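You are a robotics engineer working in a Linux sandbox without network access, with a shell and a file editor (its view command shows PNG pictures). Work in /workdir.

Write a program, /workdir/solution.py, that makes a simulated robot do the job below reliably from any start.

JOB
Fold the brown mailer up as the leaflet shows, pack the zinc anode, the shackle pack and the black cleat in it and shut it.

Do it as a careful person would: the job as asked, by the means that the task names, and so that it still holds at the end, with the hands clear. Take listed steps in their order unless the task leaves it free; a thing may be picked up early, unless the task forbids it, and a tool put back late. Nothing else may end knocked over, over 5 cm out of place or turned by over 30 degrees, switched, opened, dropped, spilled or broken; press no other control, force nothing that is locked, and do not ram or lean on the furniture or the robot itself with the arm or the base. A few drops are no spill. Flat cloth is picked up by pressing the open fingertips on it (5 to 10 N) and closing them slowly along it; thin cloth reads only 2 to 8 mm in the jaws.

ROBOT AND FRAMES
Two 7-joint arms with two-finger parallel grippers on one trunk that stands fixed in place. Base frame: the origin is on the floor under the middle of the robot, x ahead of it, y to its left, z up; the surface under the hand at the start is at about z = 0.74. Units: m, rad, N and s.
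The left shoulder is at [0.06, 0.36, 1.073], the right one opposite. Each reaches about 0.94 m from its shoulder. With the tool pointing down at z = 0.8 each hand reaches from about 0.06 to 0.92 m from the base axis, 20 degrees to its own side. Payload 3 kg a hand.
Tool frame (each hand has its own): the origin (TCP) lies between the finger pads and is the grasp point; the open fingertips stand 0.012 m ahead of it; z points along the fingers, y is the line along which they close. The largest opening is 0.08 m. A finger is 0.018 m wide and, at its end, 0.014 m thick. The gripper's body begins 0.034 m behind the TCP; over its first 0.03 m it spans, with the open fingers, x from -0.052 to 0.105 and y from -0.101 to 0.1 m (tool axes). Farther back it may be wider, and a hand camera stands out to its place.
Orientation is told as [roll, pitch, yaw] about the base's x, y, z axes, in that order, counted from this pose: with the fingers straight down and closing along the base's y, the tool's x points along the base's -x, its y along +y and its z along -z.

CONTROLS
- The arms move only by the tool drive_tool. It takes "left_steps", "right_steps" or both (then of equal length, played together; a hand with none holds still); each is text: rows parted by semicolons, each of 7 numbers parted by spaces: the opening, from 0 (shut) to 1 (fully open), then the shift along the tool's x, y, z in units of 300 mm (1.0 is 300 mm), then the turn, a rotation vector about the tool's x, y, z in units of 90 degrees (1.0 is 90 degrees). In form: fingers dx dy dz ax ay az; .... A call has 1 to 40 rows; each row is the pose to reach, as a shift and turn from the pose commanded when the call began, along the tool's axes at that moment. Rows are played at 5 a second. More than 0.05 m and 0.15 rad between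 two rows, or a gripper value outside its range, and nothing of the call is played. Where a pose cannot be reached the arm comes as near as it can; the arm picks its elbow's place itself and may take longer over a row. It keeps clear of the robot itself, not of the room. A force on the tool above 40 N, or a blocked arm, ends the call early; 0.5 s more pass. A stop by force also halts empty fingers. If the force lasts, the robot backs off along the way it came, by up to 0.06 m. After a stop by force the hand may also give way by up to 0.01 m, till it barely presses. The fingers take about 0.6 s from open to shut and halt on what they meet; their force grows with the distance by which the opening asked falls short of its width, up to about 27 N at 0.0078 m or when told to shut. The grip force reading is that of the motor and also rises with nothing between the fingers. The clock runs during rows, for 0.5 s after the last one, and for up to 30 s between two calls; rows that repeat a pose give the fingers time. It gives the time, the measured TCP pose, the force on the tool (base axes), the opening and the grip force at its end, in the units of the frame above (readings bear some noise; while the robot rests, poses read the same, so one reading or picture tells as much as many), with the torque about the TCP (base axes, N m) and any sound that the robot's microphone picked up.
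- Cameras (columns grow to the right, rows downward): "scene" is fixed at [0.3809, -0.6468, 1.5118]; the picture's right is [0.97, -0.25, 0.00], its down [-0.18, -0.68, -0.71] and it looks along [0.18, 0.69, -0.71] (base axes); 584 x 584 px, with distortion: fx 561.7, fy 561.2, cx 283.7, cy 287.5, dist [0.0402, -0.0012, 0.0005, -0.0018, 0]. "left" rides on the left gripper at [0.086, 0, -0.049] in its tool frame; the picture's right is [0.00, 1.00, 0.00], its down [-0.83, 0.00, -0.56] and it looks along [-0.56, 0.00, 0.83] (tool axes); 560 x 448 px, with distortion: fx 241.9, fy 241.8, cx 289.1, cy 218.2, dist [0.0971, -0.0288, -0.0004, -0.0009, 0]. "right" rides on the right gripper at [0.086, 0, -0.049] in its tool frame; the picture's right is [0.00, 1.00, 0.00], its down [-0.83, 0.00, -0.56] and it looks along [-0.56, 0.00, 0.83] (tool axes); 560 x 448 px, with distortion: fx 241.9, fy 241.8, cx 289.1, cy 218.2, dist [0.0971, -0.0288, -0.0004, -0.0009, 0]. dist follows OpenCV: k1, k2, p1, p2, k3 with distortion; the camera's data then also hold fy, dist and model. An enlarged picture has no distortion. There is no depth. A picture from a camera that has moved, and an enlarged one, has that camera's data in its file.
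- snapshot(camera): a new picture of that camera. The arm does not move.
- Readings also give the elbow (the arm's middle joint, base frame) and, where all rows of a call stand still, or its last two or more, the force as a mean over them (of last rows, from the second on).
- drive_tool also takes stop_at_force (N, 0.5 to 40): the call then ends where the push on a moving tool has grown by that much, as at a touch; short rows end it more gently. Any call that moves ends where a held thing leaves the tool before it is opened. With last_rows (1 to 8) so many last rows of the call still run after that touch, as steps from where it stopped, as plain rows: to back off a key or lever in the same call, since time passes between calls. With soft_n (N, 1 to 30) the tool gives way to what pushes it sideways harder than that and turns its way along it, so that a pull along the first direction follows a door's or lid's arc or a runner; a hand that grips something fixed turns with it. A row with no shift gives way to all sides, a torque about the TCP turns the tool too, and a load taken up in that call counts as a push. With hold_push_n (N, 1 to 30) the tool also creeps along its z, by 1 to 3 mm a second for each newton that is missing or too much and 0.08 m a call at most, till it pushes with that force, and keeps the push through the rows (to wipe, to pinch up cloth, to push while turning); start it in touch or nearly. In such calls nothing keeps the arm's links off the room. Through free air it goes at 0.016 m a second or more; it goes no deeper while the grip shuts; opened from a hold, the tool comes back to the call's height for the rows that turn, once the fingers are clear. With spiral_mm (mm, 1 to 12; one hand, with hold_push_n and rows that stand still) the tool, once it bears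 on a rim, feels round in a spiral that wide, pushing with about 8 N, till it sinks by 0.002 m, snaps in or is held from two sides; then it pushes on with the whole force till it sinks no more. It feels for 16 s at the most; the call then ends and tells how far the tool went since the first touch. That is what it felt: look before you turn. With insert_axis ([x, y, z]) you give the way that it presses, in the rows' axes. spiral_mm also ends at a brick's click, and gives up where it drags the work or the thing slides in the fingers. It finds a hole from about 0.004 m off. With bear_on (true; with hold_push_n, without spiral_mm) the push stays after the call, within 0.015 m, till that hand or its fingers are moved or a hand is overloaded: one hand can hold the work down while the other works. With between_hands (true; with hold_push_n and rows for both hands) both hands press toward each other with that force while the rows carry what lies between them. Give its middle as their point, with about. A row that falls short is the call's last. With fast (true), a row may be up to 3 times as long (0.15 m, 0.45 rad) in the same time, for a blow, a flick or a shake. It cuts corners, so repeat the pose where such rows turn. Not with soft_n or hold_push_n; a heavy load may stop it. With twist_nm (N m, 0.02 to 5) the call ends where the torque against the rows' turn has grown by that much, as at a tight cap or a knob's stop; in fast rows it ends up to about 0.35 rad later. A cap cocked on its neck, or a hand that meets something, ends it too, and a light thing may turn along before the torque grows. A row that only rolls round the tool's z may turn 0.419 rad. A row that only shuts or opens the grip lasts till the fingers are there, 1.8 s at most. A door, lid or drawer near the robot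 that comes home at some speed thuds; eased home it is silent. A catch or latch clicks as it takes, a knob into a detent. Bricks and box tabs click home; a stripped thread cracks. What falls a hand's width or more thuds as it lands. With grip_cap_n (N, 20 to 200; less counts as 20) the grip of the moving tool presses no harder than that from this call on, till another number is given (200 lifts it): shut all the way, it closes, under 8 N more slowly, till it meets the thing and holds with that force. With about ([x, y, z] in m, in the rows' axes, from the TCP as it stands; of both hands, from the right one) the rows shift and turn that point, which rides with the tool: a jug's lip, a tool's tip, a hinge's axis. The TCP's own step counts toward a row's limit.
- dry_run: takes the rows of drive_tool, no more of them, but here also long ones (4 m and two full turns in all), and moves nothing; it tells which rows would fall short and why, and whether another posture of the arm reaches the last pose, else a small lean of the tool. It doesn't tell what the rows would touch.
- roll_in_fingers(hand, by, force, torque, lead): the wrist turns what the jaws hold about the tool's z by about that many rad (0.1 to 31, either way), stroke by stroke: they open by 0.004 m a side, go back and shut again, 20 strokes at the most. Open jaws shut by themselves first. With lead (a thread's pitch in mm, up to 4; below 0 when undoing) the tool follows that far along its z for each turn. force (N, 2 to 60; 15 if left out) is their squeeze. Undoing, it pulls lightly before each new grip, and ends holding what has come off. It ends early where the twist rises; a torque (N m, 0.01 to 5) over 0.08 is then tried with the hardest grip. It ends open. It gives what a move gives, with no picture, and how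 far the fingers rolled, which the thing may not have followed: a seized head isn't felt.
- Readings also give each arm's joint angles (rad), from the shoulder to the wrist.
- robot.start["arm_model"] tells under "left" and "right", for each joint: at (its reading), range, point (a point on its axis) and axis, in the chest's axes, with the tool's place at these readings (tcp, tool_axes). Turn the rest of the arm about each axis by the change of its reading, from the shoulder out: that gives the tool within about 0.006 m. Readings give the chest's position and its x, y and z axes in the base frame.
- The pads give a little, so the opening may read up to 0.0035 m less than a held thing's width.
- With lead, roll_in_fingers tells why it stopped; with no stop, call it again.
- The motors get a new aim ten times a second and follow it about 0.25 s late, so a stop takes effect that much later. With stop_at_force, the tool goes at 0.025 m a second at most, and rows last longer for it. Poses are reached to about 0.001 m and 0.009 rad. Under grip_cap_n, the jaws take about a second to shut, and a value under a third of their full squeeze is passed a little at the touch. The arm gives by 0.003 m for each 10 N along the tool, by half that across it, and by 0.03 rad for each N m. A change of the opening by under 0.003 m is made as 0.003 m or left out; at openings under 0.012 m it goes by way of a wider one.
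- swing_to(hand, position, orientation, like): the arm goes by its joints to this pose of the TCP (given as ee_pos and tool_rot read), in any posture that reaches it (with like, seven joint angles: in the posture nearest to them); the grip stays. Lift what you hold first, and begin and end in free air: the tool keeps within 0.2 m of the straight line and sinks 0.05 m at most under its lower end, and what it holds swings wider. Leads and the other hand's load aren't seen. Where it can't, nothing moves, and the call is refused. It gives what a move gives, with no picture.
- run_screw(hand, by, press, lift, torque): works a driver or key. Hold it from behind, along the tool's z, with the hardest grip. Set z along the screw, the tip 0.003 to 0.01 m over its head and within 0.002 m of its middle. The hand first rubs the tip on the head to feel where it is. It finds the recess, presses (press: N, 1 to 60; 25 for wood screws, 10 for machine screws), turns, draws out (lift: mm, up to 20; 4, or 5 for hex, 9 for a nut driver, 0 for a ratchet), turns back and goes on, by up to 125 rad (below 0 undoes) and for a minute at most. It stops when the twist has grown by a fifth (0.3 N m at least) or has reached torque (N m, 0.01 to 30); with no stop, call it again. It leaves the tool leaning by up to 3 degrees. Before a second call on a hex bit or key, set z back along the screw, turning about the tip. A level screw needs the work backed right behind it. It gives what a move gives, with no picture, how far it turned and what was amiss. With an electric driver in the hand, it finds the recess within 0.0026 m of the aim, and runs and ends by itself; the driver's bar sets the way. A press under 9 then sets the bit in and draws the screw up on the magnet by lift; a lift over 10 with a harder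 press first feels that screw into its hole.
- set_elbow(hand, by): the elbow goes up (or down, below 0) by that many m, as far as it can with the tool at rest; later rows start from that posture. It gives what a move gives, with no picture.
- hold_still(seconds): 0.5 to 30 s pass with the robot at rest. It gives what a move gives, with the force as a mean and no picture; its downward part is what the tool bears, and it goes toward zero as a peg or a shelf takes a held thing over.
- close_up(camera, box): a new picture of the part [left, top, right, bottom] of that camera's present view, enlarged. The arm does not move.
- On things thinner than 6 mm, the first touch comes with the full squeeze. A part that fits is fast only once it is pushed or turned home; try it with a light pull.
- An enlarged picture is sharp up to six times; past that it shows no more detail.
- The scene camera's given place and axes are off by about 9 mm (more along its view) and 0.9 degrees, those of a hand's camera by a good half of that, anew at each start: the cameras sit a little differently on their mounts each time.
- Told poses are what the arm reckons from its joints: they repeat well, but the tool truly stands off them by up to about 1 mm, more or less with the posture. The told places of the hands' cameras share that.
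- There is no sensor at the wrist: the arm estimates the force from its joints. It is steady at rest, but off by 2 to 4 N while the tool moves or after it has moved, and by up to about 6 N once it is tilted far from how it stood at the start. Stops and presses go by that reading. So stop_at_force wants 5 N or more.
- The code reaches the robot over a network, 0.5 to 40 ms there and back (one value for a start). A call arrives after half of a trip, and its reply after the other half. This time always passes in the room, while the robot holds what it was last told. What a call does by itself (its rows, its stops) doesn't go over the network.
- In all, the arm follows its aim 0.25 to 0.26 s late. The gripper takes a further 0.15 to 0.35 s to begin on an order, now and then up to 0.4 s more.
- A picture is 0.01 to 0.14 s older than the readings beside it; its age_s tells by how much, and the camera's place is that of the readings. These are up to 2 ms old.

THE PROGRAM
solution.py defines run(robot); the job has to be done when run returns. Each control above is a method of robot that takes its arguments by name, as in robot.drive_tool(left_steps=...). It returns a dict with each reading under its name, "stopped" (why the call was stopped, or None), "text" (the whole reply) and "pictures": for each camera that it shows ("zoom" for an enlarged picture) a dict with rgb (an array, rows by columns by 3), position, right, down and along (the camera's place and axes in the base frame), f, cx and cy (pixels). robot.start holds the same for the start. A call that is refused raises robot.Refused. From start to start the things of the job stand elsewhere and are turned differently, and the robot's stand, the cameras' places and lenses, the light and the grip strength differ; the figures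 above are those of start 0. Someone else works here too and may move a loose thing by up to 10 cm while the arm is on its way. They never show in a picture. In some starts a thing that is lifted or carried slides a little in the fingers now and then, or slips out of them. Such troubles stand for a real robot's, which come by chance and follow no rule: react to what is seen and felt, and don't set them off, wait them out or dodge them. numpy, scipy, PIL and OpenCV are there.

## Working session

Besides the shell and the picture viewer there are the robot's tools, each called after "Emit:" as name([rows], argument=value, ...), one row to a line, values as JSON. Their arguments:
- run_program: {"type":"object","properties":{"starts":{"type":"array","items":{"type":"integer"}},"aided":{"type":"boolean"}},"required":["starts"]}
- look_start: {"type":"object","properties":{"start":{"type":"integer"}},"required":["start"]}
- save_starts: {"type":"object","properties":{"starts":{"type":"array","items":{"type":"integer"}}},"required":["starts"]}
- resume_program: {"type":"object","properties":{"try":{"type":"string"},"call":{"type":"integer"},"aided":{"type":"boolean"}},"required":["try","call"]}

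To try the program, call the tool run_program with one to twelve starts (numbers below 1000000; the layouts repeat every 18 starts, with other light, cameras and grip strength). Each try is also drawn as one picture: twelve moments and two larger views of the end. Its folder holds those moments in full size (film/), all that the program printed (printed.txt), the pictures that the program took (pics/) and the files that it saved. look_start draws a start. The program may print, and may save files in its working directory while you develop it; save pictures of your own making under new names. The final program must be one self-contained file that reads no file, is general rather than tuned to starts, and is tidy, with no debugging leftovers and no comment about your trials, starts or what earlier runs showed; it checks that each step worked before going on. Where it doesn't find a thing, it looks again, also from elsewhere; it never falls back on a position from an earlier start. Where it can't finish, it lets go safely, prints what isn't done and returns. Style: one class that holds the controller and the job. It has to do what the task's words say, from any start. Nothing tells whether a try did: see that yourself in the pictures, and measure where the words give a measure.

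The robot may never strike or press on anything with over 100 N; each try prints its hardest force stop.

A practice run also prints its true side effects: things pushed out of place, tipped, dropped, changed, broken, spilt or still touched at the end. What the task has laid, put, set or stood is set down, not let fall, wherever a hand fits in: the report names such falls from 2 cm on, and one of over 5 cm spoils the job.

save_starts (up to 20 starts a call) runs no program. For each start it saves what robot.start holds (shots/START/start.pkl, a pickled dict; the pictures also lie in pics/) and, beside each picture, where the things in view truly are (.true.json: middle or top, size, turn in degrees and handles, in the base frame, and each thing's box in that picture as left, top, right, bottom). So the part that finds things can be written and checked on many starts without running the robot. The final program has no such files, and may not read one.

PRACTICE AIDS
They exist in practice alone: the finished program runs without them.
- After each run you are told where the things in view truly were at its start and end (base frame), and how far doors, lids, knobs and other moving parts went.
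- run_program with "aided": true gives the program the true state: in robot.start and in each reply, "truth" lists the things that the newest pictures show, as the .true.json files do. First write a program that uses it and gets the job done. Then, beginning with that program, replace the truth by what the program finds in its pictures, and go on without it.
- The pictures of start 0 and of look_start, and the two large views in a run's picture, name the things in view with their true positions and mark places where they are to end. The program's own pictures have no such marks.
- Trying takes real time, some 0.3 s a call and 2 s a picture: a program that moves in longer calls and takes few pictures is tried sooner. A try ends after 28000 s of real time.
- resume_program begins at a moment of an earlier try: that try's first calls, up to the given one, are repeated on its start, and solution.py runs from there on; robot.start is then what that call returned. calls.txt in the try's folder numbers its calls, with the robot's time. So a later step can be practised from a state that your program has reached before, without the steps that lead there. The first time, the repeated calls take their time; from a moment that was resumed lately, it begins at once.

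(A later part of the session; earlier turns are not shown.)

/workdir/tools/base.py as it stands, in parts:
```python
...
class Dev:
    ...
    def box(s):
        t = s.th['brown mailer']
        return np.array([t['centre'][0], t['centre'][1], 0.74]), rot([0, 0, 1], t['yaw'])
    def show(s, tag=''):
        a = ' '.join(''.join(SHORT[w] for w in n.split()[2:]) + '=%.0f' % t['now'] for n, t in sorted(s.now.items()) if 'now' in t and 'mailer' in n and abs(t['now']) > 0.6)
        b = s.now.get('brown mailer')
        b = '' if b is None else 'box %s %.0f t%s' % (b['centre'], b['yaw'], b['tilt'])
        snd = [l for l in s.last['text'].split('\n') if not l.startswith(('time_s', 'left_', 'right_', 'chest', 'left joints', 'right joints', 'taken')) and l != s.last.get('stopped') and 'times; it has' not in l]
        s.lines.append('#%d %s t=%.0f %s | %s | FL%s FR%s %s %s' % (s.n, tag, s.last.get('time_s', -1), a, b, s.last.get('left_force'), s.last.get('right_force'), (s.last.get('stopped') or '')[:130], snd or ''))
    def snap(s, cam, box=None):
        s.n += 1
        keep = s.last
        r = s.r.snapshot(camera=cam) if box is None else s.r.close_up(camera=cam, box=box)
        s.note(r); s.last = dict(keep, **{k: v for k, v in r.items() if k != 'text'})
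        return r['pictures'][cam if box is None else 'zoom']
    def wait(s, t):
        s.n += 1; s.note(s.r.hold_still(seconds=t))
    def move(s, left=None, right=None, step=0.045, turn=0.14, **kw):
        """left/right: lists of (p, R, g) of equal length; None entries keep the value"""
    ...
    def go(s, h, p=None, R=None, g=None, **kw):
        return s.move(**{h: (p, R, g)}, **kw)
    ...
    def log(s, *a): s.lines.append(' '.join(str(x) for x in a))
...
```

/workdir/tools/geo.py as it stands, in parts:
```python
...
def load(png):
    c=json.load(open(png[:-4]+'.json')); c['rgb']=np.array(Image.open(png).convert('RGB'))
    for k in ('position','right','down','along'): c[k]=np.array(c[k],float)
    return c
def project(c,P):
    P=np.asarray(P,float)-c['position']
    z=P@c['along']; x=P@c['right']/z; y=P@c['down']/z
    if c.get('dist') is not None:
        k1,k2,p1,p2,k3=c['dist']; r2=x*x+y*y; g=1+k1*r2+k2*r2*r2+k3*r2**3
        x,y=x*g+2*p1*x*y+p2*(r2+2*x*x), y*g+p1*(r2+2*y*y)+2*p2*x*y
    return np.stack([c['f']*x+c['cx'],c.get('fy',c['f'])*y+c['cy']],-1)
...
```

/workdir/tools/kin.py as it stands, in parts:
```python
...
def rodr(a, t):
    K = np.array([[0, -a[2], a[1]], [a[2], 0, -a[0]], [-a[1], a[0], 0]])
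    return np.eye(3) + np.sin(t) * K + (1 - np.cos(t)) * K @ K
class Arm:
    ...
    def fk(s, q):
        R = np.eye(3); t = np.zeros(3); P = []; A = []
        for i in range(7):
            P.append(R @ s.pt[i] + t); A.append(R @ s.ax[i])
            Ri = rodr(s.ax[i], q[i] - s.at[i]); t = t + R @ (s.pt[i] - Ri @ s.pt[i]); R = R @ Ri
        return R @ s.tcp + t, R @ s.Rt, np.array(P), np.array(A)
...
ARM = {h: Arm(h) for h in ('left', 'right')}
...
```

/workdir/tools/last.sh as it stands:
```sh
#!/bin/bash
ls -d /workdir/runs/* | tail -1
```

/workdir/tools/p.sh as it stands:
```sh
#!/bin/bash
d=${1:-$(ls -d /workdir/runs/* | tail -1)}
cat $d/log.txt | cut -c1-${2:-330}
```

```bash
cd /workdir; python3 - <<'EOF'
import json,glob
for s in range(18):
    T={}
    for f in glob.glob(f'shots/{s}/pics/*.true.json'):
        t=json.load(open(f))
        for x in (t if isinstance(t,list) else t['things']): T[x['name']]=x
    g=lambda n: (T[n]['centre'][:2],T[n]['yaw']) if n in T else None
    print(s,g('brown mailer'),T['brown mailer']['size'] if 'brown mailer' in T else None,g('zinc anode'),g('black cleat'),g('shackle pack'),g('mailer leaflet'))
EOF
cat tools/geo.py; cat tools/tops.py
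```

```text
0 ([0.576, 0.077], -167.0) [0.186, 0.108, 0.003] ([0.785, 0.22], -169.0) ([0.457, 0.272], -100.0) ([0.643, -0.305], 30.0) None
1 ([0.666, -0.016], 145.0) [0.186, 0.108, 0.003] ([0.575, 0.28], -118.0) ([0.752, 0.227], -107.0) ([0.653, -0.292], -103.0) None
2 ([0.521, 0.029], -100.0) [0.186, 0.108, 0.003] ([0.655, 0.373], -168.0) ([0.456, 0.307], 122.0) ([0.542, -0.297], 14.0) None
3 ([0.503, -0.053], -16.0) [0.186, 0.108, 0.003] ([0.36, 0.155], -118.0) ([0.446, 0.288], 16.0) ([0.372, -0.266], -45.0) None
4 ([0.549, -0.066], -50.0) [0.186, 0.108, 0.003] ([0.525, 0.265], -14.0) ([0.48, 0.361], -79.0) ([0.518, -0.314], -106.0) None
5 ([0.52, -0.03], 15.0) [0.186, 0.108, 0.003] ([0.709, 0.176], -131.0) ([0.568, 0.274], 134.0) ([0.663, -0.258], 72.0) None
6 ([0.501, -0.024], -154.0) [0.186, 0.108, 0.003] ([0.551, 0.381], -148.0) ([0.717, 0.338], -39.0) ([0.552, -0.381], 128.0) None
7 ([0.474, 0.091], -88.0) [0.186, 0.108, 0.003] ([0.644, 0.358], 114.0) ([0.738, 0.454], 46.0) ([0.714, -0.195], 116.0) None
8 ([0.606, -0.002], 106.0) [0.186, 0.108, 0.003] ([0.632, 0.295], -30.0) ([0.418, 0.168], -109.0) ([0.416, -0.361], 68.0) None
9 ([0.566, 0.165], 172.0) [0.186, 0.108, 0.003] ([0.475, 0.434], 17.0) ([0.565, 0.358], -46.0) ([0.411, -0.134], 6.0) None
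10 ([0.59, -0.002], -90.0) [0.186, 0.108, 0.003] ([0.448, 0.302], -159.0) ([0.468, 0.173], -102.0) ([0.516, -0.316], 101.0) None
11 ([0.493, 0.004], -118.0) [0.186, 0.108, 0.003] ([0.596, 0.254], -46.0) ([0.695, 0.254], 136.0) ([0.499, -0.3], -27.0) None
12 ([0.611, 0.033], -125.0) [0.186, 0.108, 0.003] ([0.504, 0.241], -25.0) ([0.607, 0.264], -175.0) ([0.6, -0.266], -81.0) None
13 ([0.55, 0.04], 125.0) [0.186, 0.108, 0.003] ([0.464, 0.41], -45.0) ([0.655, 0.396], -111.0) ([0.706, -0.241], -40.0) None
14 ([0.685, 0.112], -164.0) [0.186, 0.108, 0.003] ([0.766, 0.275], -10.0) ([0.733, 0.417], -148.0) ([0.531, -0.236], 173.0) None
15 ([0.52, 0.006], -91.0) [0.186, 0.108, 0.003] ([0.544, 0.326], 111.0) ([0.814, 0.291], -176.0) ([0.606, -0.294], -60.0) None
16 ([0.592, -0.08], 120.0) [0.186, 0.108, 0.003] ([0.696, 0.234], -20.0) ([0.597, 0.279], 119.0) ([0.526, -0.354], -173.0) None
17 ([0.481, -0.01], 155.0) [0.186, 0.108, 0.003] ([0.549, 0.231], 95.0) ([0.744, 0.142], 168.0) ([0.579, -0.315], -164.0) None
import numpy as np, cv2, json
from PIL import Image
def load(png):
    c=json.load(open(png[:-4]+'.json')); c['rgb']=np.array(Image.open(png).convert('RGB'))
    for k in ('position','right','down','along'): c[k]=np.array(c[k],float)
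    return c
def project(c,P):
    P=np.asarray(P,float)-c['position']
    z=P@c['along']; x=P@c['right']/z; y=P@c['down']/z
    if c.get('dist') is not None:
        k1,k2,p1,p2,k3=c['dist']; r2=x*x+y*y; g=1+k1*r2+k2*r2*r2+k3*r2**3
        x,y=x*g+2*p1*x*y+p2*(r2+2*x*x), y*g+p1*(r2+2*y*y)+2*p2*x*y
    return np.stack([c['f']*x+c['cx'],c.get('fy',c['f'])*y+c['cy']],-1)
def rectify(c,ctr,yaw,ur,vr,res,z):
    u=np.arange(ur[0],ur[1],res); v=np.arange(vr[1],vr[0],-res)
    U,V=np.meshgrid(u,v); co,si=np.cos(yaw),np.sin(yaw)
    P=np.stack([ctr[0]+co*U-si*V,ctr[1]+si*U+co*V,np.full_like(U,z)],-1)
    px=project(c,P).astype(np.float32)
    return cv2.remap(c['rgb'],px[...,0],px[...,1],cv2.INTER_LINEAR)
import sys, pickle; sys.path.insert(0,'tools')
from geo import *
ims=[]
for s in range(18):
    d=pickle.load(open(f'shots/{s}/start.pkl','rb'))
    c=d['pictures']['scene']
    im=rectify(c,[0,0],-np.pi/2,(-0.6,0.6),(0.2,1.0),0.003,0.74)
    for k in (0.3,0.4,0.5,0.6,0.7,0.8,0.9):
        y=int((1.0-k)/0.003); im[y,::4]=(255,255,0); cv2.putText(im,str(k),(0,y),0,0.35,(255,255,0))
    for k in (-0.4,-0.2,0,0.2,0.4):
        x=int((0.6-k)/0.003); im[::4,x]=(255,255,0)
    cv2.putText(im,str(s),(30,14),0,0.5,(255,0,0),2)
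    ims.append(im[:266,:400])
ims+= [ims[0]*0]*2
Image.fromarray(np.vstack([np.hstack(ims[i*4:i*4+4]) for i in range(5)])).save('view/a.png')
```

```bash
cd /workdir; python3 tools/tops.py
```

```text
(no output)
```

View /workdir/view/a.png

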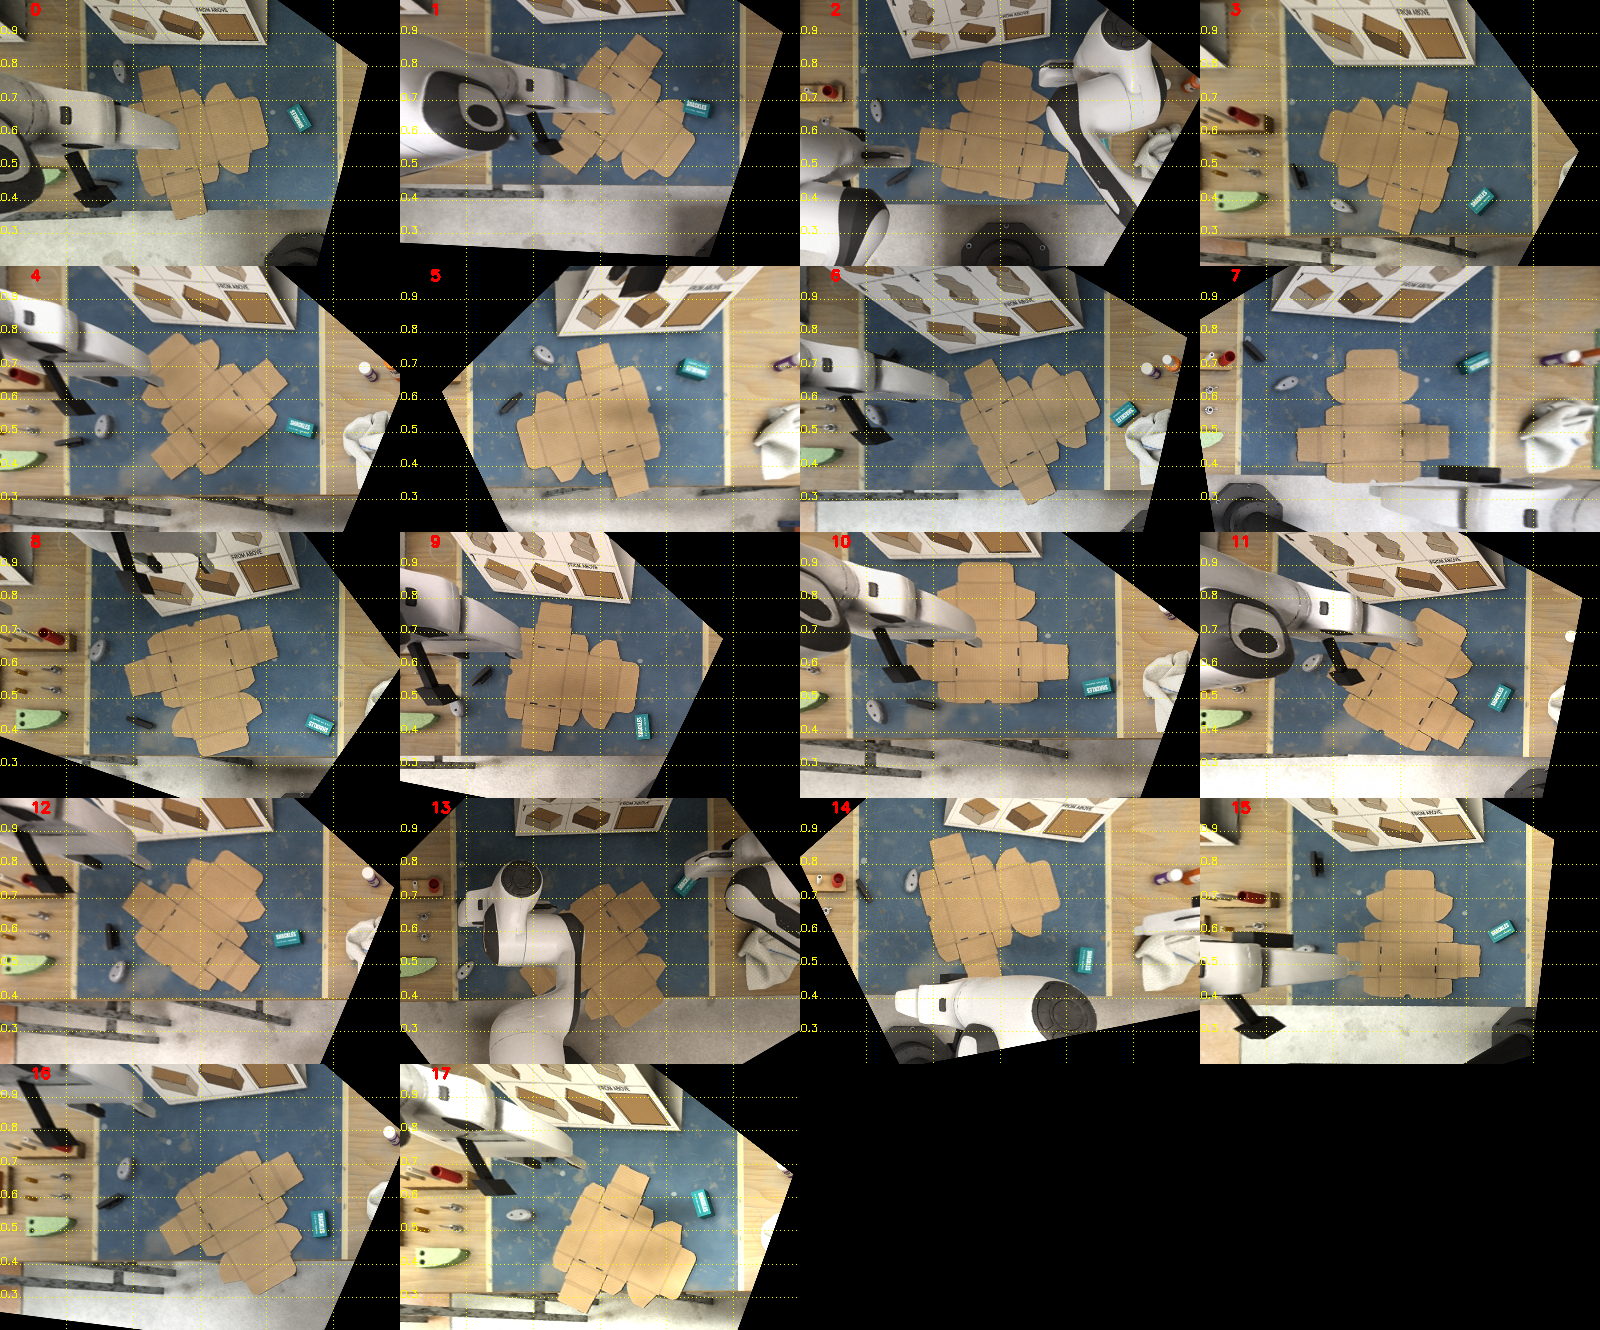

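```bash
cd /workdir; cat > tools/model.py <<'EOF'
"""Offline clearance model. World = base frame. Box frame: (c, M) with c on the table."""
import sys; sys.path.insert(0, '/workdir/tools')
import numpy as np, cv2
from kin import ARM, rodr
from scipy.spatial import cKDTree
R0 = np.diag([-1.0, 1.0, -1.0])
def unit(v): v = np.array(v, float); return v / np.linalg.norm(v)
def rot(axis, deg): return rodr(unit(axis), np.radians(deg))
def frame(z, x):
    z = unit(z); x = np.array(x, float); x = unit(x - z * (x @ z))
    return np.stack([x, np.cross(z, x), z], 1)
def boxpts(x, y, z, d=0.004):
    g = [np.linspace(a, b, max(2, int(np.ceil(abs(b - a) / d)) + 1)) for a, b in (x, y, z)]
    X, Y, Z = np.meshgrid(*g, indexing='ij')
    m = np.zeros(X.shape, bool); m[[0, -1]] = 1; m[:, [0, -1]] = 1; m[:, :, [0, -1]] = 1
    return np.stack([X[m], Y[m], Z[m]], 1)
def cyl(r, z0, z1, d=0.005):
    a, z = np.meshgrid(np.arange(0, 6.283, d / r), np.arange(z0, z1 + 1e-6, d))
    return np.stack([r * np.cos(a).ravel(), r * np.sin(a).ravel(), z.ravel()], 1)
def taper(P, axis, z0, z1, s0, s1):
    P = P.copy(); P[:, axis] *= np.interp(P[:, 2], [z0, z1], [s0, s1]); return P
FIXED = {
    'body': taper(boxpts((-1e-3, 1e-3), (-0.103, 0.103), (-0.10, -0.034), 0.004)[:0], 0, 0, 1, 1, 1),
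    'block': boxpts((-0.052, -0.028), (-0.015, 0.015), (-0.083, -0.043)),
    'cam': np.r_[boxpts((0.078, 0.112), (-0.014, 0.014), (-0.081, -0.046)), np.linspace([0.03, 0, -0.09], [0.09, 0, -0.07], 15)],
    'l7': np.r_[cyl(0.044, -0.155, -0.10), boxpts((-0.022, 0.022), (-0.09, 0.09), (-0.135, -0.105), 0.006)],
    'l6': cyl(0.046, -0.29, -0.155, 0.008),
}
FIXED['body'] = taper(boxpts((-0.032, 0.032), (-0.103, 0.103), (-0.10, -0.034)), 0, -0.075, -0.034, 1, 0.018 / 0.032)
def hand(g):
    out = dict(FIXED); f = boxpts((-0.009, 0.009), (0, 0.0135), (-0.034, 0.012), 0.002)
    f = taper(f, 1, -0.021, -0.005, 0.025 / 0.0135, 1); f[:, 1] += g * 0.04
    f = np.r_[f, f * [1, -1, 1]]
    out['tip'] = f[f[:, 2] > -0.005]; out['fing'] = f[f[:, 2] <= -0.005]
    return out
def sphere(c, r, n=150):
    i = np.arange(n) + 0.5; ph = np.arccos(1 - 2 * i / n); th = np.pi * (1 + 5 ** 0.5) * i
    return c + r * np.stack([np.cos(th) * np.sin(ph), np.sin(th) * np.sin(ph), np.cos(ph)], 1)
def capsule(a, b, r):
    return np.concatenate([sphere(p, r) for p in np.linspace(a, b, max(2, int(np.linalg.norm(b - a) / 0.025)))])
def world(h, p, R, g, q=None):
    out = {k: v @ R.T + p for k, v in hand(g).items()}
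    if q is not None:
        _, _, P, A = ARM[h].fk(q)
        w = P[5]; fa = unit(P[3] - w); a5 = A[4] * np.sign(A[4] @ fa)
        out['wrist'] = np.r_[capsule(w - 0.075 * A[5], w + 0.075 * A[5], 0.055), capsule(w, P[6] - R[:, 2] * 0.107, 0.05)]
        out['fore'] = np.r_[capsule(w + 0.08 * A[5], w + 0.2 * a5 + 0.06 * A[5], 0.035), capsule(w - 0.08 * A[5], w + 0.2 * a5 - 0.06 * A[5], 0.035), capsule(w + 0.22 * a5, w + 0.384 * a5, 0.06), sphere(P[3], 0.085)]
    return out
T = 0.0028
def mir(p): return p + [(-a, b) for a, b in p[::-1]]
def panels(a):
    """name -> (origin, e1 along the crease, e2 away from it, polygon) in the box frame; a: hinge angles"""
    U, V, Z = np.eye(3); out = {}
    def add(name, o, e1, e2, n, poly):
        t = np.radians(a.get(name, 0)); d = e2 * np.cos(t) + n * np.sin(t); m = n * np.cos(t) - e2 * np.sin(t)
        out[name] = (o, e1, d, np.array(poly, float)); return o, e1, d, m
    o0 = Z * T / 2
    out['base'] = (o0, U, V, np.array(mir([(0.0935, -0.054), (0.0935, 0.054)])))
    for nm, sv in (('F', -1), ('B', 1)):
        o, e1, d, m = add(nm + 'w', o0 + sv * 0.054 * V, U, sv * V, Z, mir([(0.09, 0), (0.09, 0.0625)]))
        for sn, su in (('L', -1), ('R', 1)):
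            add(sn + nm + 'e', o + su * 0.09 * U, d, su * U, m, [(0.003, 0), (0.003, 0.047), (0.006, 0.05), (0.043, 0.05), (0.058, 0.025), (0.059, 0)])
    o, e1, d, m = add('lid', o + 0.0625 * d, U, d, m, mir([(0.082, 0), (0.082, 0.1055)]))
    add('tuck', o + 0.1055 * d, U, d, m, mir([(0.076, 0), (0.076, 0.04), (0.07, 0.051), (0.058, 0.055)]))
    for sn, su in (('L', -1), ('R', 1)):
        add(sn + 'lidwg', o + su * 0.082 * U, d, su * U, m, [(0.003, 0), (0.008, 0.017), (0.02, 0.033), (0.047, 0.053), (0.08, 0.053), (0.1, 0)])
    for sn, su in (('L', -1), ('R', 1)):
        o, e1, d, m = add(sn + 'ow', o0 + su * 0.0935 * U, V, su * U, Z, mir([(0.055, 0), (0.055, 0.0625)]))
        o, e1, d, m = add(sn + 'wt', o + 0.0625 * d, V, d, m, mir([(0.051, 0), (0.051, 0.007)]))
        add(sn + 'iw', o + 0.007 * d, V, d, m, mir([(0.051, 0), (0.049, 0.0605)]))
    return out
def panel_pts(pn, d=0.002):
    o, e1, e2, poly = pn
    lo, hi = poly.min(0), poly.max(0)
    A, B = np.meshgrid(np.linspace(lo[0], hi[0], int((hi[0] - lo[0]) / d) + 2), np.linspace(lo[1], hi[1], int((hi[1] - lo[1]) / d) + 2))
    Q = np.stack([A.ravel(), B.ravel()], 1); e = np.roll(poly, -1, 0) - poly
    cr = e[None, :, 0] * (Q[:, None, 1] - poly[None, :, 1]) - e[None, :, 1] * (Q[:, None, 0] - poly[None, :, 0])
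    Q = Q[(cr >= -1e-9).all(1) | (cr <= 1e-9).all(1)]
    return o + Q[:, :1] * e1 + Q[:, 1:] * e2
def report(hands, c, M, ang, edge=None, lim=0.008, skip=()):
    """hands: {h: parts}; returns text of near things"""
    out = []
    trees = {n: cKDTree(panel_pts(p) @ M.T + c) for n, p in panels(ang).items()}
    for h, parts in hands.items():
        for k, P in parts.items():
            m = P[:, 0] > (edge if edge else -1)
            if m.any() and P[m, 2].min() - 0.74 < lim and k not in ('tip',): out.append('%s.%s-table %.0f' % (h[0], k, 1e3 * (P[m, 2].min() - 0.74)))
            if (P[:, 0] < 0.2).any() and P[P[:, 0] < 0.2, 2].min() < 0.76: out.append('%s.%s-stand' % (h[0], k))
            for n, t in trees.items():
                if (k, n) in skip: continue
                dd = t.query(P, distance_upper_bound=lim + T)[0].min() - T / 2
                if dd < lim: out.append('%s.%s-%s %.0f' % (h[0], k, n, 1e3 * dd))
    if len(hands) == 2:
        best = min((cKDTree(P).query(np.concatenate(list(hands['right'].values())), distance_upper_bound=0.1)[0].min(), k) for k, P in hands['left'].items())
        if best[0] < 0.05: out.append('HANDS l.%s %.0f' % (best[1], 1e3 * best[0]))
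    return ', '.join(out)
def draw(hands, c, M, ang, name, size=420):
    views = []
    for a, b in (((1, 0, 0), (0, 1, 0)), ((1, 0, 0), (0, 0, 1)), ((0, 1, 0), (0, 0, 1))):
        im = np.full((size, size, 3), 255, np.uint8); a, b = np.array(a), np.array(b)
        px = lambda P: np.stack([size / 2 + P @ a * size / 0.6, size * (0.5 if b[1] else 0.8) - P @ b * size / 0.6], -1).astype(int)
        for h, parts in hands.items():
            for P in parts.values():
                for x, y in px((P - c) @ M)[::2]:
                    if 0 <= x < size and 0 <= y < size: im[y, x] = (200, 80, 0) if h == 'left' else (0, 140, 0)
        for n, (o, e1, e2, poly) in panels(ang).items():
            cv2.polylines(im, [px(o + poly[:, :1] * e1 + poly[:, 1:] * e2)], True, (0, 0, 220), 1)
        views.append(im)
    im = np.hstack(views)
    if name: cv2.imwrite(name, im)
    return im
EOF
cat tools/base.py > solution.py; cat >> solution.py <<'EOF'
def job(d):
    c, M = d.box()
    U, V, Z = M.T
    W = lambda u, v, w: c + M @ np.array([u, v, w])
    # right hand holds from the front side, left hand lifts the lid
    Rh = rot(U, 20) @ frame(-Z, -V)
    d.log('hold z', Rh[:, 2], 'V', V)
    d.move(left=([0.35, 0.25, 1.0], None, 0), right=(W(0, -0.03, 0.2), None, 0))
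    d.go('right', None, rot(Z, 100) @ R0)
    d.go('right', None, frame(-Z, -V))
    def tip(p, R, x=0): return p - R @ np.array([x, 0, 0.012])
    d.move(right=[(tip(W(-0.03, -0.02, 0.03), Rh, 0.007), Rh), (tip(W(-0.03, -0.02, 0.005), Rh, 0.007),)])
    d.go('right', tip(W(-0.03, -0.02, -0.002), Rh, 0.007), step=0.002)
    d.show('hold')
    def pose(a, r, t, off=0.0015):
        R = rot(U, -t) @ frame(-Z, V)
        a = np.radians(a)
        p = W(0.04, 0.054 + r * np.cos(a) + off * np.sin(a), 0.0014 + r * np.sin(a) - off * np.cos(a))
        return tip(p, R, -0.008), R
    d.move(left=[pose(30, 0.28, 20), pose(0, 0.26, 45), pose(-3, 0.25, 45)])
    d.go('left', *pose(-3, 0.205, 45), step=0.01)
    d.snap('scene')
    for a0 in range(0, 100, 10):
        d.move(left=[pose(a, 0.205, np.interp(a, [0, 60], [45, 80])) for a in (a0 + 3, a0 + 7, a0 + 10)], step=0.015)
        if a0 == 20: d.snap('scene')
        d.show('a %d' % (a0 + 10))
    d.wait(3)
    d.move(left=[pose(a, 0.205, 80) for a in range(100, 35, -10)], step=0.03)
    d.show('back')
    d.snap('scene'); d.show('back')
EOF
```

```text
(no output)
```

Emit:
run_program(starts=[16], aided=true)

```text
start 16: the program ran to its end; ended at 17 s after 9 calls; force stops 0; side effects: parcel is still touched; picture: runs/025_start16/film.png
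truly, at the start (base frame, m): brown mailer middle [0.592, -0.08, 0.741], turned 120.0 degrees; zinc anode middle [0.696, 0.234, 0.748], turned -20.0 degrees; brown mailer inside top [0.589, -0.082, 0.743], turned 120.0 degrees; shackle pack middle [0.526, -0.354, 0.748], turned -173.0 degrees; black cleat middle [0.597, 0.279, 0.748], turned 119.0 degrees; brown mailer right front ear middle [0.608, 0.061, 0.741], turned to -0.0 degrees (shut 90.0, open 0.0); red pouring cup middle [0.755, 0.398, 0.77], turned -90.0 degrees; brown mailer right inner wall middle [0.496, 0.089, 0.741], turned to 0.0 degrees (shut 90.0, open 0.0); brown mailer right wall top middle [0.513, 0.059, 0.741], turned to 0.0 degrees (shut 90.0, open 0.0); brown mailer left outer wall middle [0.654, -0.188, 0.741], turned to -0.0 degrees (shut 90.0, open 0.0); brown mailer left wall top middle [0.671, -0.219, 0.741], turned to 0.0 degrees (shut 90.0, open 0.0); brown mailer left back ear middle [0.576, -0.22, 0.741], turned to 0.0 degrees (shut 90.0, open 0.0); wing nut middle [0.615, 0.43, 0.751], turned -90.0 degrees; brown mailer left inner wall middle [0.688, -0.248, 0.741], turned to 0.0 degrees (shut 90.0, open 0.0); wing nut middle [0.675, 0.43, 0.751], turned -75.0 degrees; brown mailer right outer wall middle [0.53, 0.029, 0.741], turned to -0.0 degrees (shut 90.0, open 0.0)
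truly, at the end (base frame, m): brown mailer middle [0.592, -0.08, 0.741], turned 120.0 degrees; zinc anode middle [0.696, 0.234, 0.748], turned -20.0 degrees; brown mailer inside top [0.589, -0.082, 0.743], turned 120.0 degrees; shackle pack middle [0.526, -0.354, 0.748], turned -173.0 degrees; black cleat middle [0.597, 0.279, 0.748], turned 119.0 degrees; brown mailer front wall middle [0.666, -0.037, 0.742], turned to 0.0 degrees (shut 90.0, open 0.0); brown mailer left outer wall middle [0.655, -0.188, 0.741], turned to 0.0 degrees (shut 90.0, open 0.0); brown mailer left front ear middle [0.722, -0.136, 0.742], turned to 0.0 degrees (shut 90.0, open 0.0); brown mailer back wall middle [0.518, -0.122, 0.741], turned to -0.0 degrees (shut 90.0, open 0.0); brown mailer tuck flap middle [0.376, -0.204, 0.742], turned to -0.0 degrees (shut 90.0, open 0.0); brown mailer left wall top middle [0.672, -0.218, 0.742], turned to -0.0 degrees (shut 90.0, open 0.0); brown mailer left back ear middle [0.576, -0.22, 0.741], turned to 0.0 degrees (shut 90.0, open 0.0); brown mailer right outer wall middle [0.53, 0.029, 0.741], turned to 0.0 degrees (shut 90.0, open 0.0); brown mailer right front ear middle [0.609, 0.061, 0.742], turned to 0.0 degrees (shut 90.0, open 0.0); brown mailer left inner wall middle [0.689, -0.248, 0.742], turned to -0.0 degrees (shut 90.0, open 0.0); brown mailer right back ear middle [0.463, -0.023, 0.742], turned to -0.0 degrees (shut 90.0, open 0.0)
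truly, parts that move: brown mailer right front ear turns from 90 (shut) to 0 (open) degrees: -0 at the start, -0 to -0 on the way, 0 at the end; brown mailer right inner wall turns from 90 (shut) to 0 (open) degrees: 0 at the start, 0 to 0 on the way, 0 at the end; brown mailer right wall top turns from 90 (shut) to 0 (open) degrees: 0 at the start, 0 to 0 on the way, 0 at the end; brown mailer left outer wall turns from 90 (shut) to 0 (open) degrees: -0 at the start, -0 to -0 on the way, 0 at the end; brown mailer left wall top turns from 90 (shut) to 0 (open) degrees: 0 at the start, 0 to 0 on the way, -0 at the end; brown mailer left back ear turns from 90 (shut) to 0 (open) degrees: 0 at the start, 0 to 0 on the way, 0 at the end; brown mailer left inner wall turns from 90 (shut) to 0 (open) degrees: 0 at the start, 0 to 0 on the way, -0 at the end; brown mailer right outer wall turns from 90 (shut) to 0 (open) degrees: -0 at the start, -0 to -0 on the way, 0 at the end
```

```bash
cd /workdir; bash tools/p.sh; cp $(bash tools/last.sh)/film.png view/a.png
```

```text
hold z [-0.2962 -0.171  -0.9397] V [-0.866 -0.5    0.   ]
#5 hold t=13  | box [0.592, -0.08, 0.741] 120 t0 | FL[-1.3, -0.3, 1.1] FR[-3.8, -3.1, 14.5]  
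SHORT left 0.10436237221674345
#6 SHORT t=17  | box [0.592, -0.08, 0.741] 120 t0 | FL[-1.6, 2.4, 0.6] FR[-3.0, -1.4, 14.1]  ['left hand out of reach, approached as far as the arm can: row 13 (row 13: the arm would meet the other arm; short by 0.019 m and 0.052 rad)']
```

View /workdir/view/a.png

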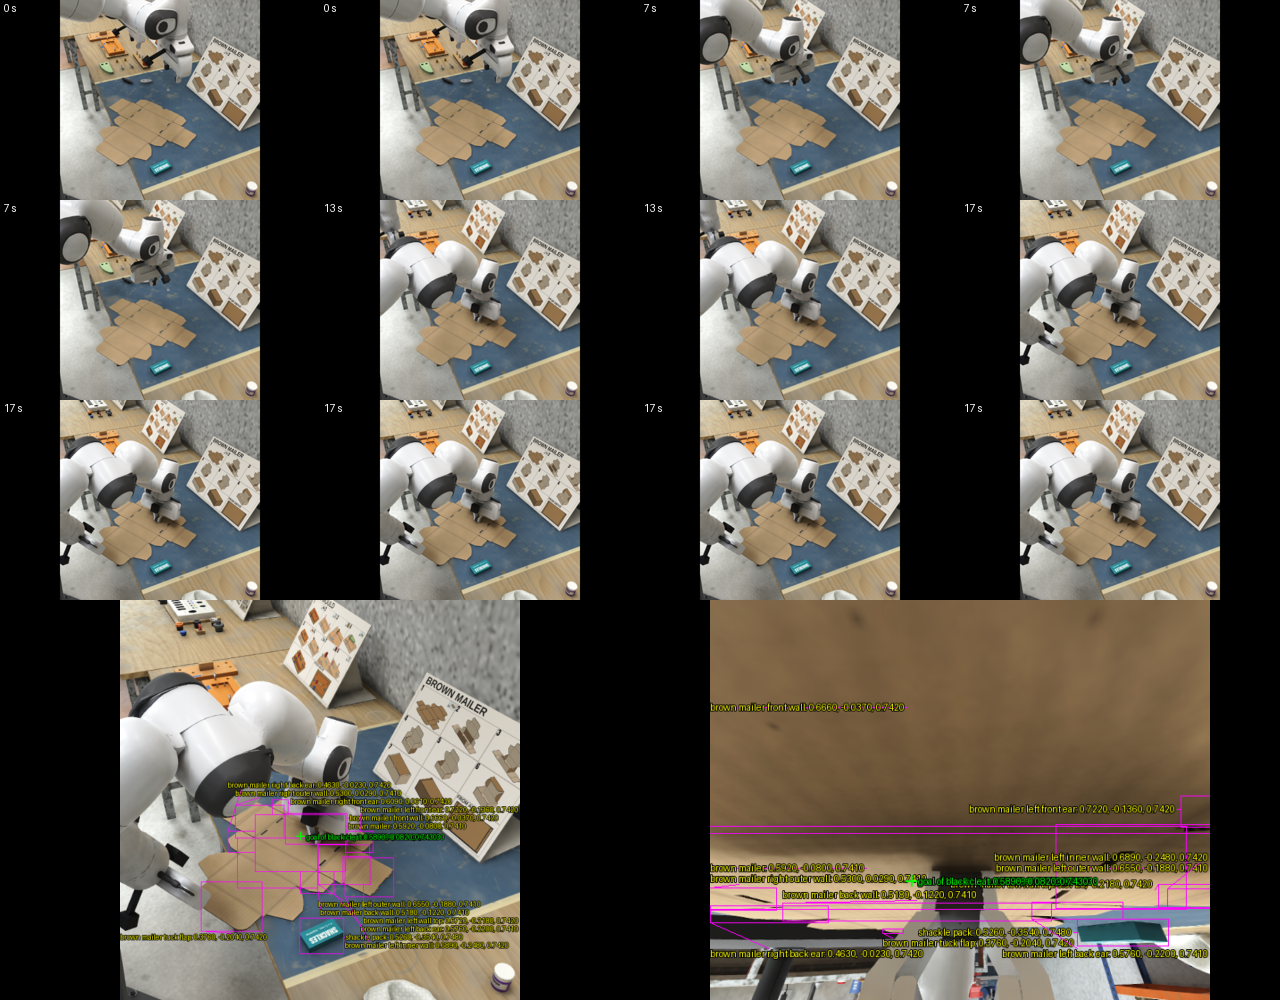

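```bash
cd /workdir; cat > tools/des.py <<'EOF'
import sys; sys.path.insert(0, '/workdir/tools')
from model import *
from scipy.spatial.transform import Rotation as Rot
Z = np.array([0, 0, 1.0])
class Sim:
    def __init__(s):
        s.q = {'left': np.array([0.3, 0.2, 0.1, 2.3, 0, 0.7, 0.4]), 'right': np.array([0.3, 0.2, 0.1, 2.3, 0, 0.7, 0.4])}
        s.pose = {h: ARM[h].fk(s.q[h])[:2] + (0,) for h in s.q}; s.err = {h: 0 for h in s.q}
    def go(s, h, p, R, g=None):
        p0, Ra, g0 = s.pose[h]; rv = Rot.from_matrix(Ra.T @ R).as_rotvec()
        n = int(max(np.linalg.norm(p - p0) / 0.05, np.linalg.norm(rv) / 0.15)) + 1
        for k in range(1, n + 1):
            s.q[h], s.err[h] = ARM[h].ik(p0 + (p - p0) * k / n, Ra @ Rot.from_rotvec(rv * k / n).as_matrix(), s.q[h], 30)
        s.pose[h] = (p, R, g0 if g is None else g)
    def hands(s, only=None): return {h: world(h, *s.pose[h], s.q[h]) for h in s.q if only in (None, h)}
    def say(s, tag, c, M, ang, edge, only=None, joints=False, **kw):
        m = {h: np.minimum(s.q[h] - ARM[h].rng[:, 0], ARM[h].rng[:, 1] - s.q[h]) for h in s.q if only in (None, h)}
        j = ' '.join('%s:j%d %.2f%s' % (h[0], m[h].argmin() + 1, m[h].min(), ' ERR %.3f' % s.err[h] if s.err[h] > 0.001 else '') for h in m)
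        print(tag, '|', j, '|', report(s.hands(only), c, M, ang, edge, **kw), [s.q[h].round(1) for h in m] if joints else '')
def tip(p, R, x=0, y=0): return p - R @ np.array([x, y, 0.012])
EOF
cat > /tmp/d1.py <<'EOF'
import sys; sys.path.insert(0,'/workdir/tools')
from des import *
ims=[]
for edge in (0.30,0.45):
    M=rot(Z,150); c=np.array([edge+0.15,0.08,0.74]); U,V,_=M.T
    W=lambda u,v,w: c+M@np.array([u,v,w])
    s=Sim()
    Rh=rot(U,-20)@frame(-Z,-V)
    if Rh[:,2]@V<0: Rh=rot(U,20)@frame(-Z,-V)
    s.go('left',W(0,-0.02,0.2),rot(Z,-100)@R0); s.go('left',W(0,-0.02,0.2),rot(Z,-200)@R0)
    s.go('left',tip(W(0,-0.02,0.003),Rh,0.007),Rh)
    def pose(a,r,t,u=0.05):
        R=rot(U,-t)@frame(-Z,V); a=np.radians(a)
        return tip(W(u,0.054+r*np.cos(a),r*np.sin(a)),R,-0.008),R
    for a in (-3,30,60,90,105):
        s.go('right',*pose(a,0.205,45)); s.say('p1 %d'%a,c,M,{'Bw':max(a,0)},edge,joints=a<0,skip=[('tip','base')])
    s.go('left',tip(W(0,-0.09,0.003),Rh,0.007),Rh)
    for a,t in ((55,75),(70,65),(90,50),(115,40),(135,35)):
        s.go('right',*pose(a,0.1,t,0)); s.say('p2 %d'%a,c,M,{'Bw':a},edge,skip=[('tip','Fw')])
    ims.append(draw(s.hands(),c,M,{'Bw':135},None))
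cv2.imwrite('/workdir/view/a.png',np.vstack(ims))
EOF
python3 /tmp/d1.py
```

```text
p1 -3 | l:j4 0.66 r:j4 0.03 ERR 0.103 | r.body-table 3, r.body-stand, r.cam-stand, r.tip-tuck -1, r.fing-tuck -1 [array([ 0.2,  0.5,  0.3,  2.4,  0.6,  0.3, -2.2]), array([-1.2,  1.3,  0.8,  3. ,  0.1, -0.5, -1.9])]
p1 30 | l:j4 0.66 r:j4 0.03 ERR 0.082 | r.tip-tuck -1, r.fing-tuck -1 
p1 60 | l:j4 0.66 r:j4 0.03 ERR 0.026 | r.tip-tuck -1, r.fing-tuck 3 
p1 90 | l:j4 0.66 r:j6 0.09 | l.wrist-tuck 0, l.fore-tuck 7, r.tip-tuck -1, HANDS l.wrist 1 
p1 105 | l:j4 0.66 r:j6 0.12 | l.wrist-tuck -0, l.fore-tuck 7, r.tip-tuck -1, HANDS l.wrist 1 
p2 55 | l:j4 0.69 r:j6 0.12 ERR 0.113 | r.block-lid 1, r.block-tuck 1, r.cam-table -19, r.tip-lid -0 
p2 70 | l:j4 0.69 r:j6 0.12 ERR 0.092 | r.block-lid 7, r.block-tuck 7, r.tip-lid -0 
p2 90 | l:j4 0.69 r:j6 0.12 ERR 0.060 | r.tip-lid -0 
p2 115 | l:j4 0.69 r:j6 0.05 | l.wrist-tuck -1, r.tip-lid -1 
p2 135 | l:j4 0.69 r:j6 0.19 | l.block-lid 6, l.block-tuck 7, l.l7-tuck -1, r.tip-lid -1, HANDS l.block 36 
p1 -3 | l:j2 0.95 r:j6 0.09 ERR 0.047 | r.body-table 3, r.tip-tuck -1, r.fing-tuck -1 [array([ 0. ,  0.8,  0.4,  1.9,  0.1,  0.6, -1.9]), array([-0.8,  1.2,  0.9,  2.7,  0.1, -0.5, -1.6])]
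p1 30 | l:j2 0.95 r:j6 0.09 ERR 0.019 | r.tip-tuck -1, r.fing-tuck -1 
p1 60 | l:j2 0.95 r:j6 0.17 | r.tip-tuck -1, r.fing-tuck 3 
p1 90 | l:j2 0.95 r:j6 0.31 | l.wrist-tuck -1, r.tip-tuck -1, HANDS l.wrist 9 
p1 105 | l:j2 0.95 r:j6 0.36 | l.wrist-tuck -1, l.fore-tuck 1, r.tip-tuck -1, HANDS l.wrist 1 
p2 55 | l:j2 0.93 r:j6 0.11 ERR 0.039 | r.block-lid 1, r.block-tuck 1, r.cam-table -19, r.tip-lid -0 
p2 70 | l:j2 0.93 r:j6 0.11 ERR 0.033 | r.block-lid 7, r.block-tuck 7, r.tip-lid -0 
p2 90 | l:j2 0.93 r:j6 0.11 | r.tip-lid -0 
p2 115 | l:j2 0.93 r:j6 0.35 | l.wrist-tuck 2, r.tip-lid -1 
p2 135 | l:j2 0.93 r:j6 0.50 | l.block-lid 6, l.block-tuck 7, l.l7-tuck -1, r.tip-lid -1, HANDS l.block 36 
```

View /workdir/view/a.png

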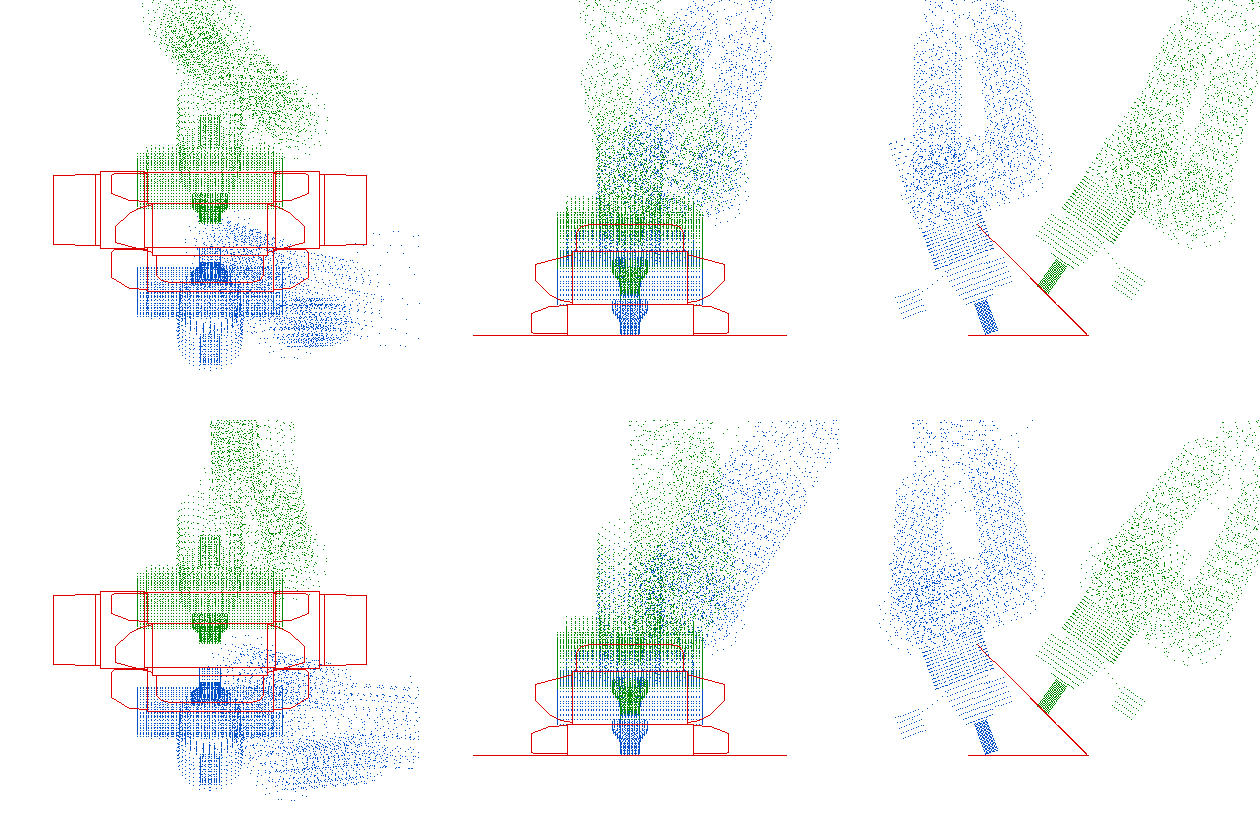

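```bash
cd /workdir; python3 - <<'EOF'
import sys; sys.path.insert(0,'tools')
from geo import *
ims=[]
for f in ('shots/7/pics/000_scene.png','shots/2/pics/000_scene.png','shots/14/pics/000_scene.png'):
    c=load(f); im=c['rgb'].copy()
    for x in (0.1,0.15,0.2,0.25):
        P=np.array([[x,y,0.74] for y in np.linspace(-0.5,0.5,30)]); p=project(c,P).astype(int)
        for a in p: cv2.circle(im,tuple(map(int,a)),1,(255,255,0) if x!=0.2 else (255,0,0),-1)
    ims.append(im); print(c['position'])
Image.fromarray(np.hstack(ims)).save('view/a.png')
EOF
```

```text
[0.4618 0.8791 1.3805]
[ 0.4559 -0.0233  1.7583]
[0.4488 0.5907 1.5674]
```

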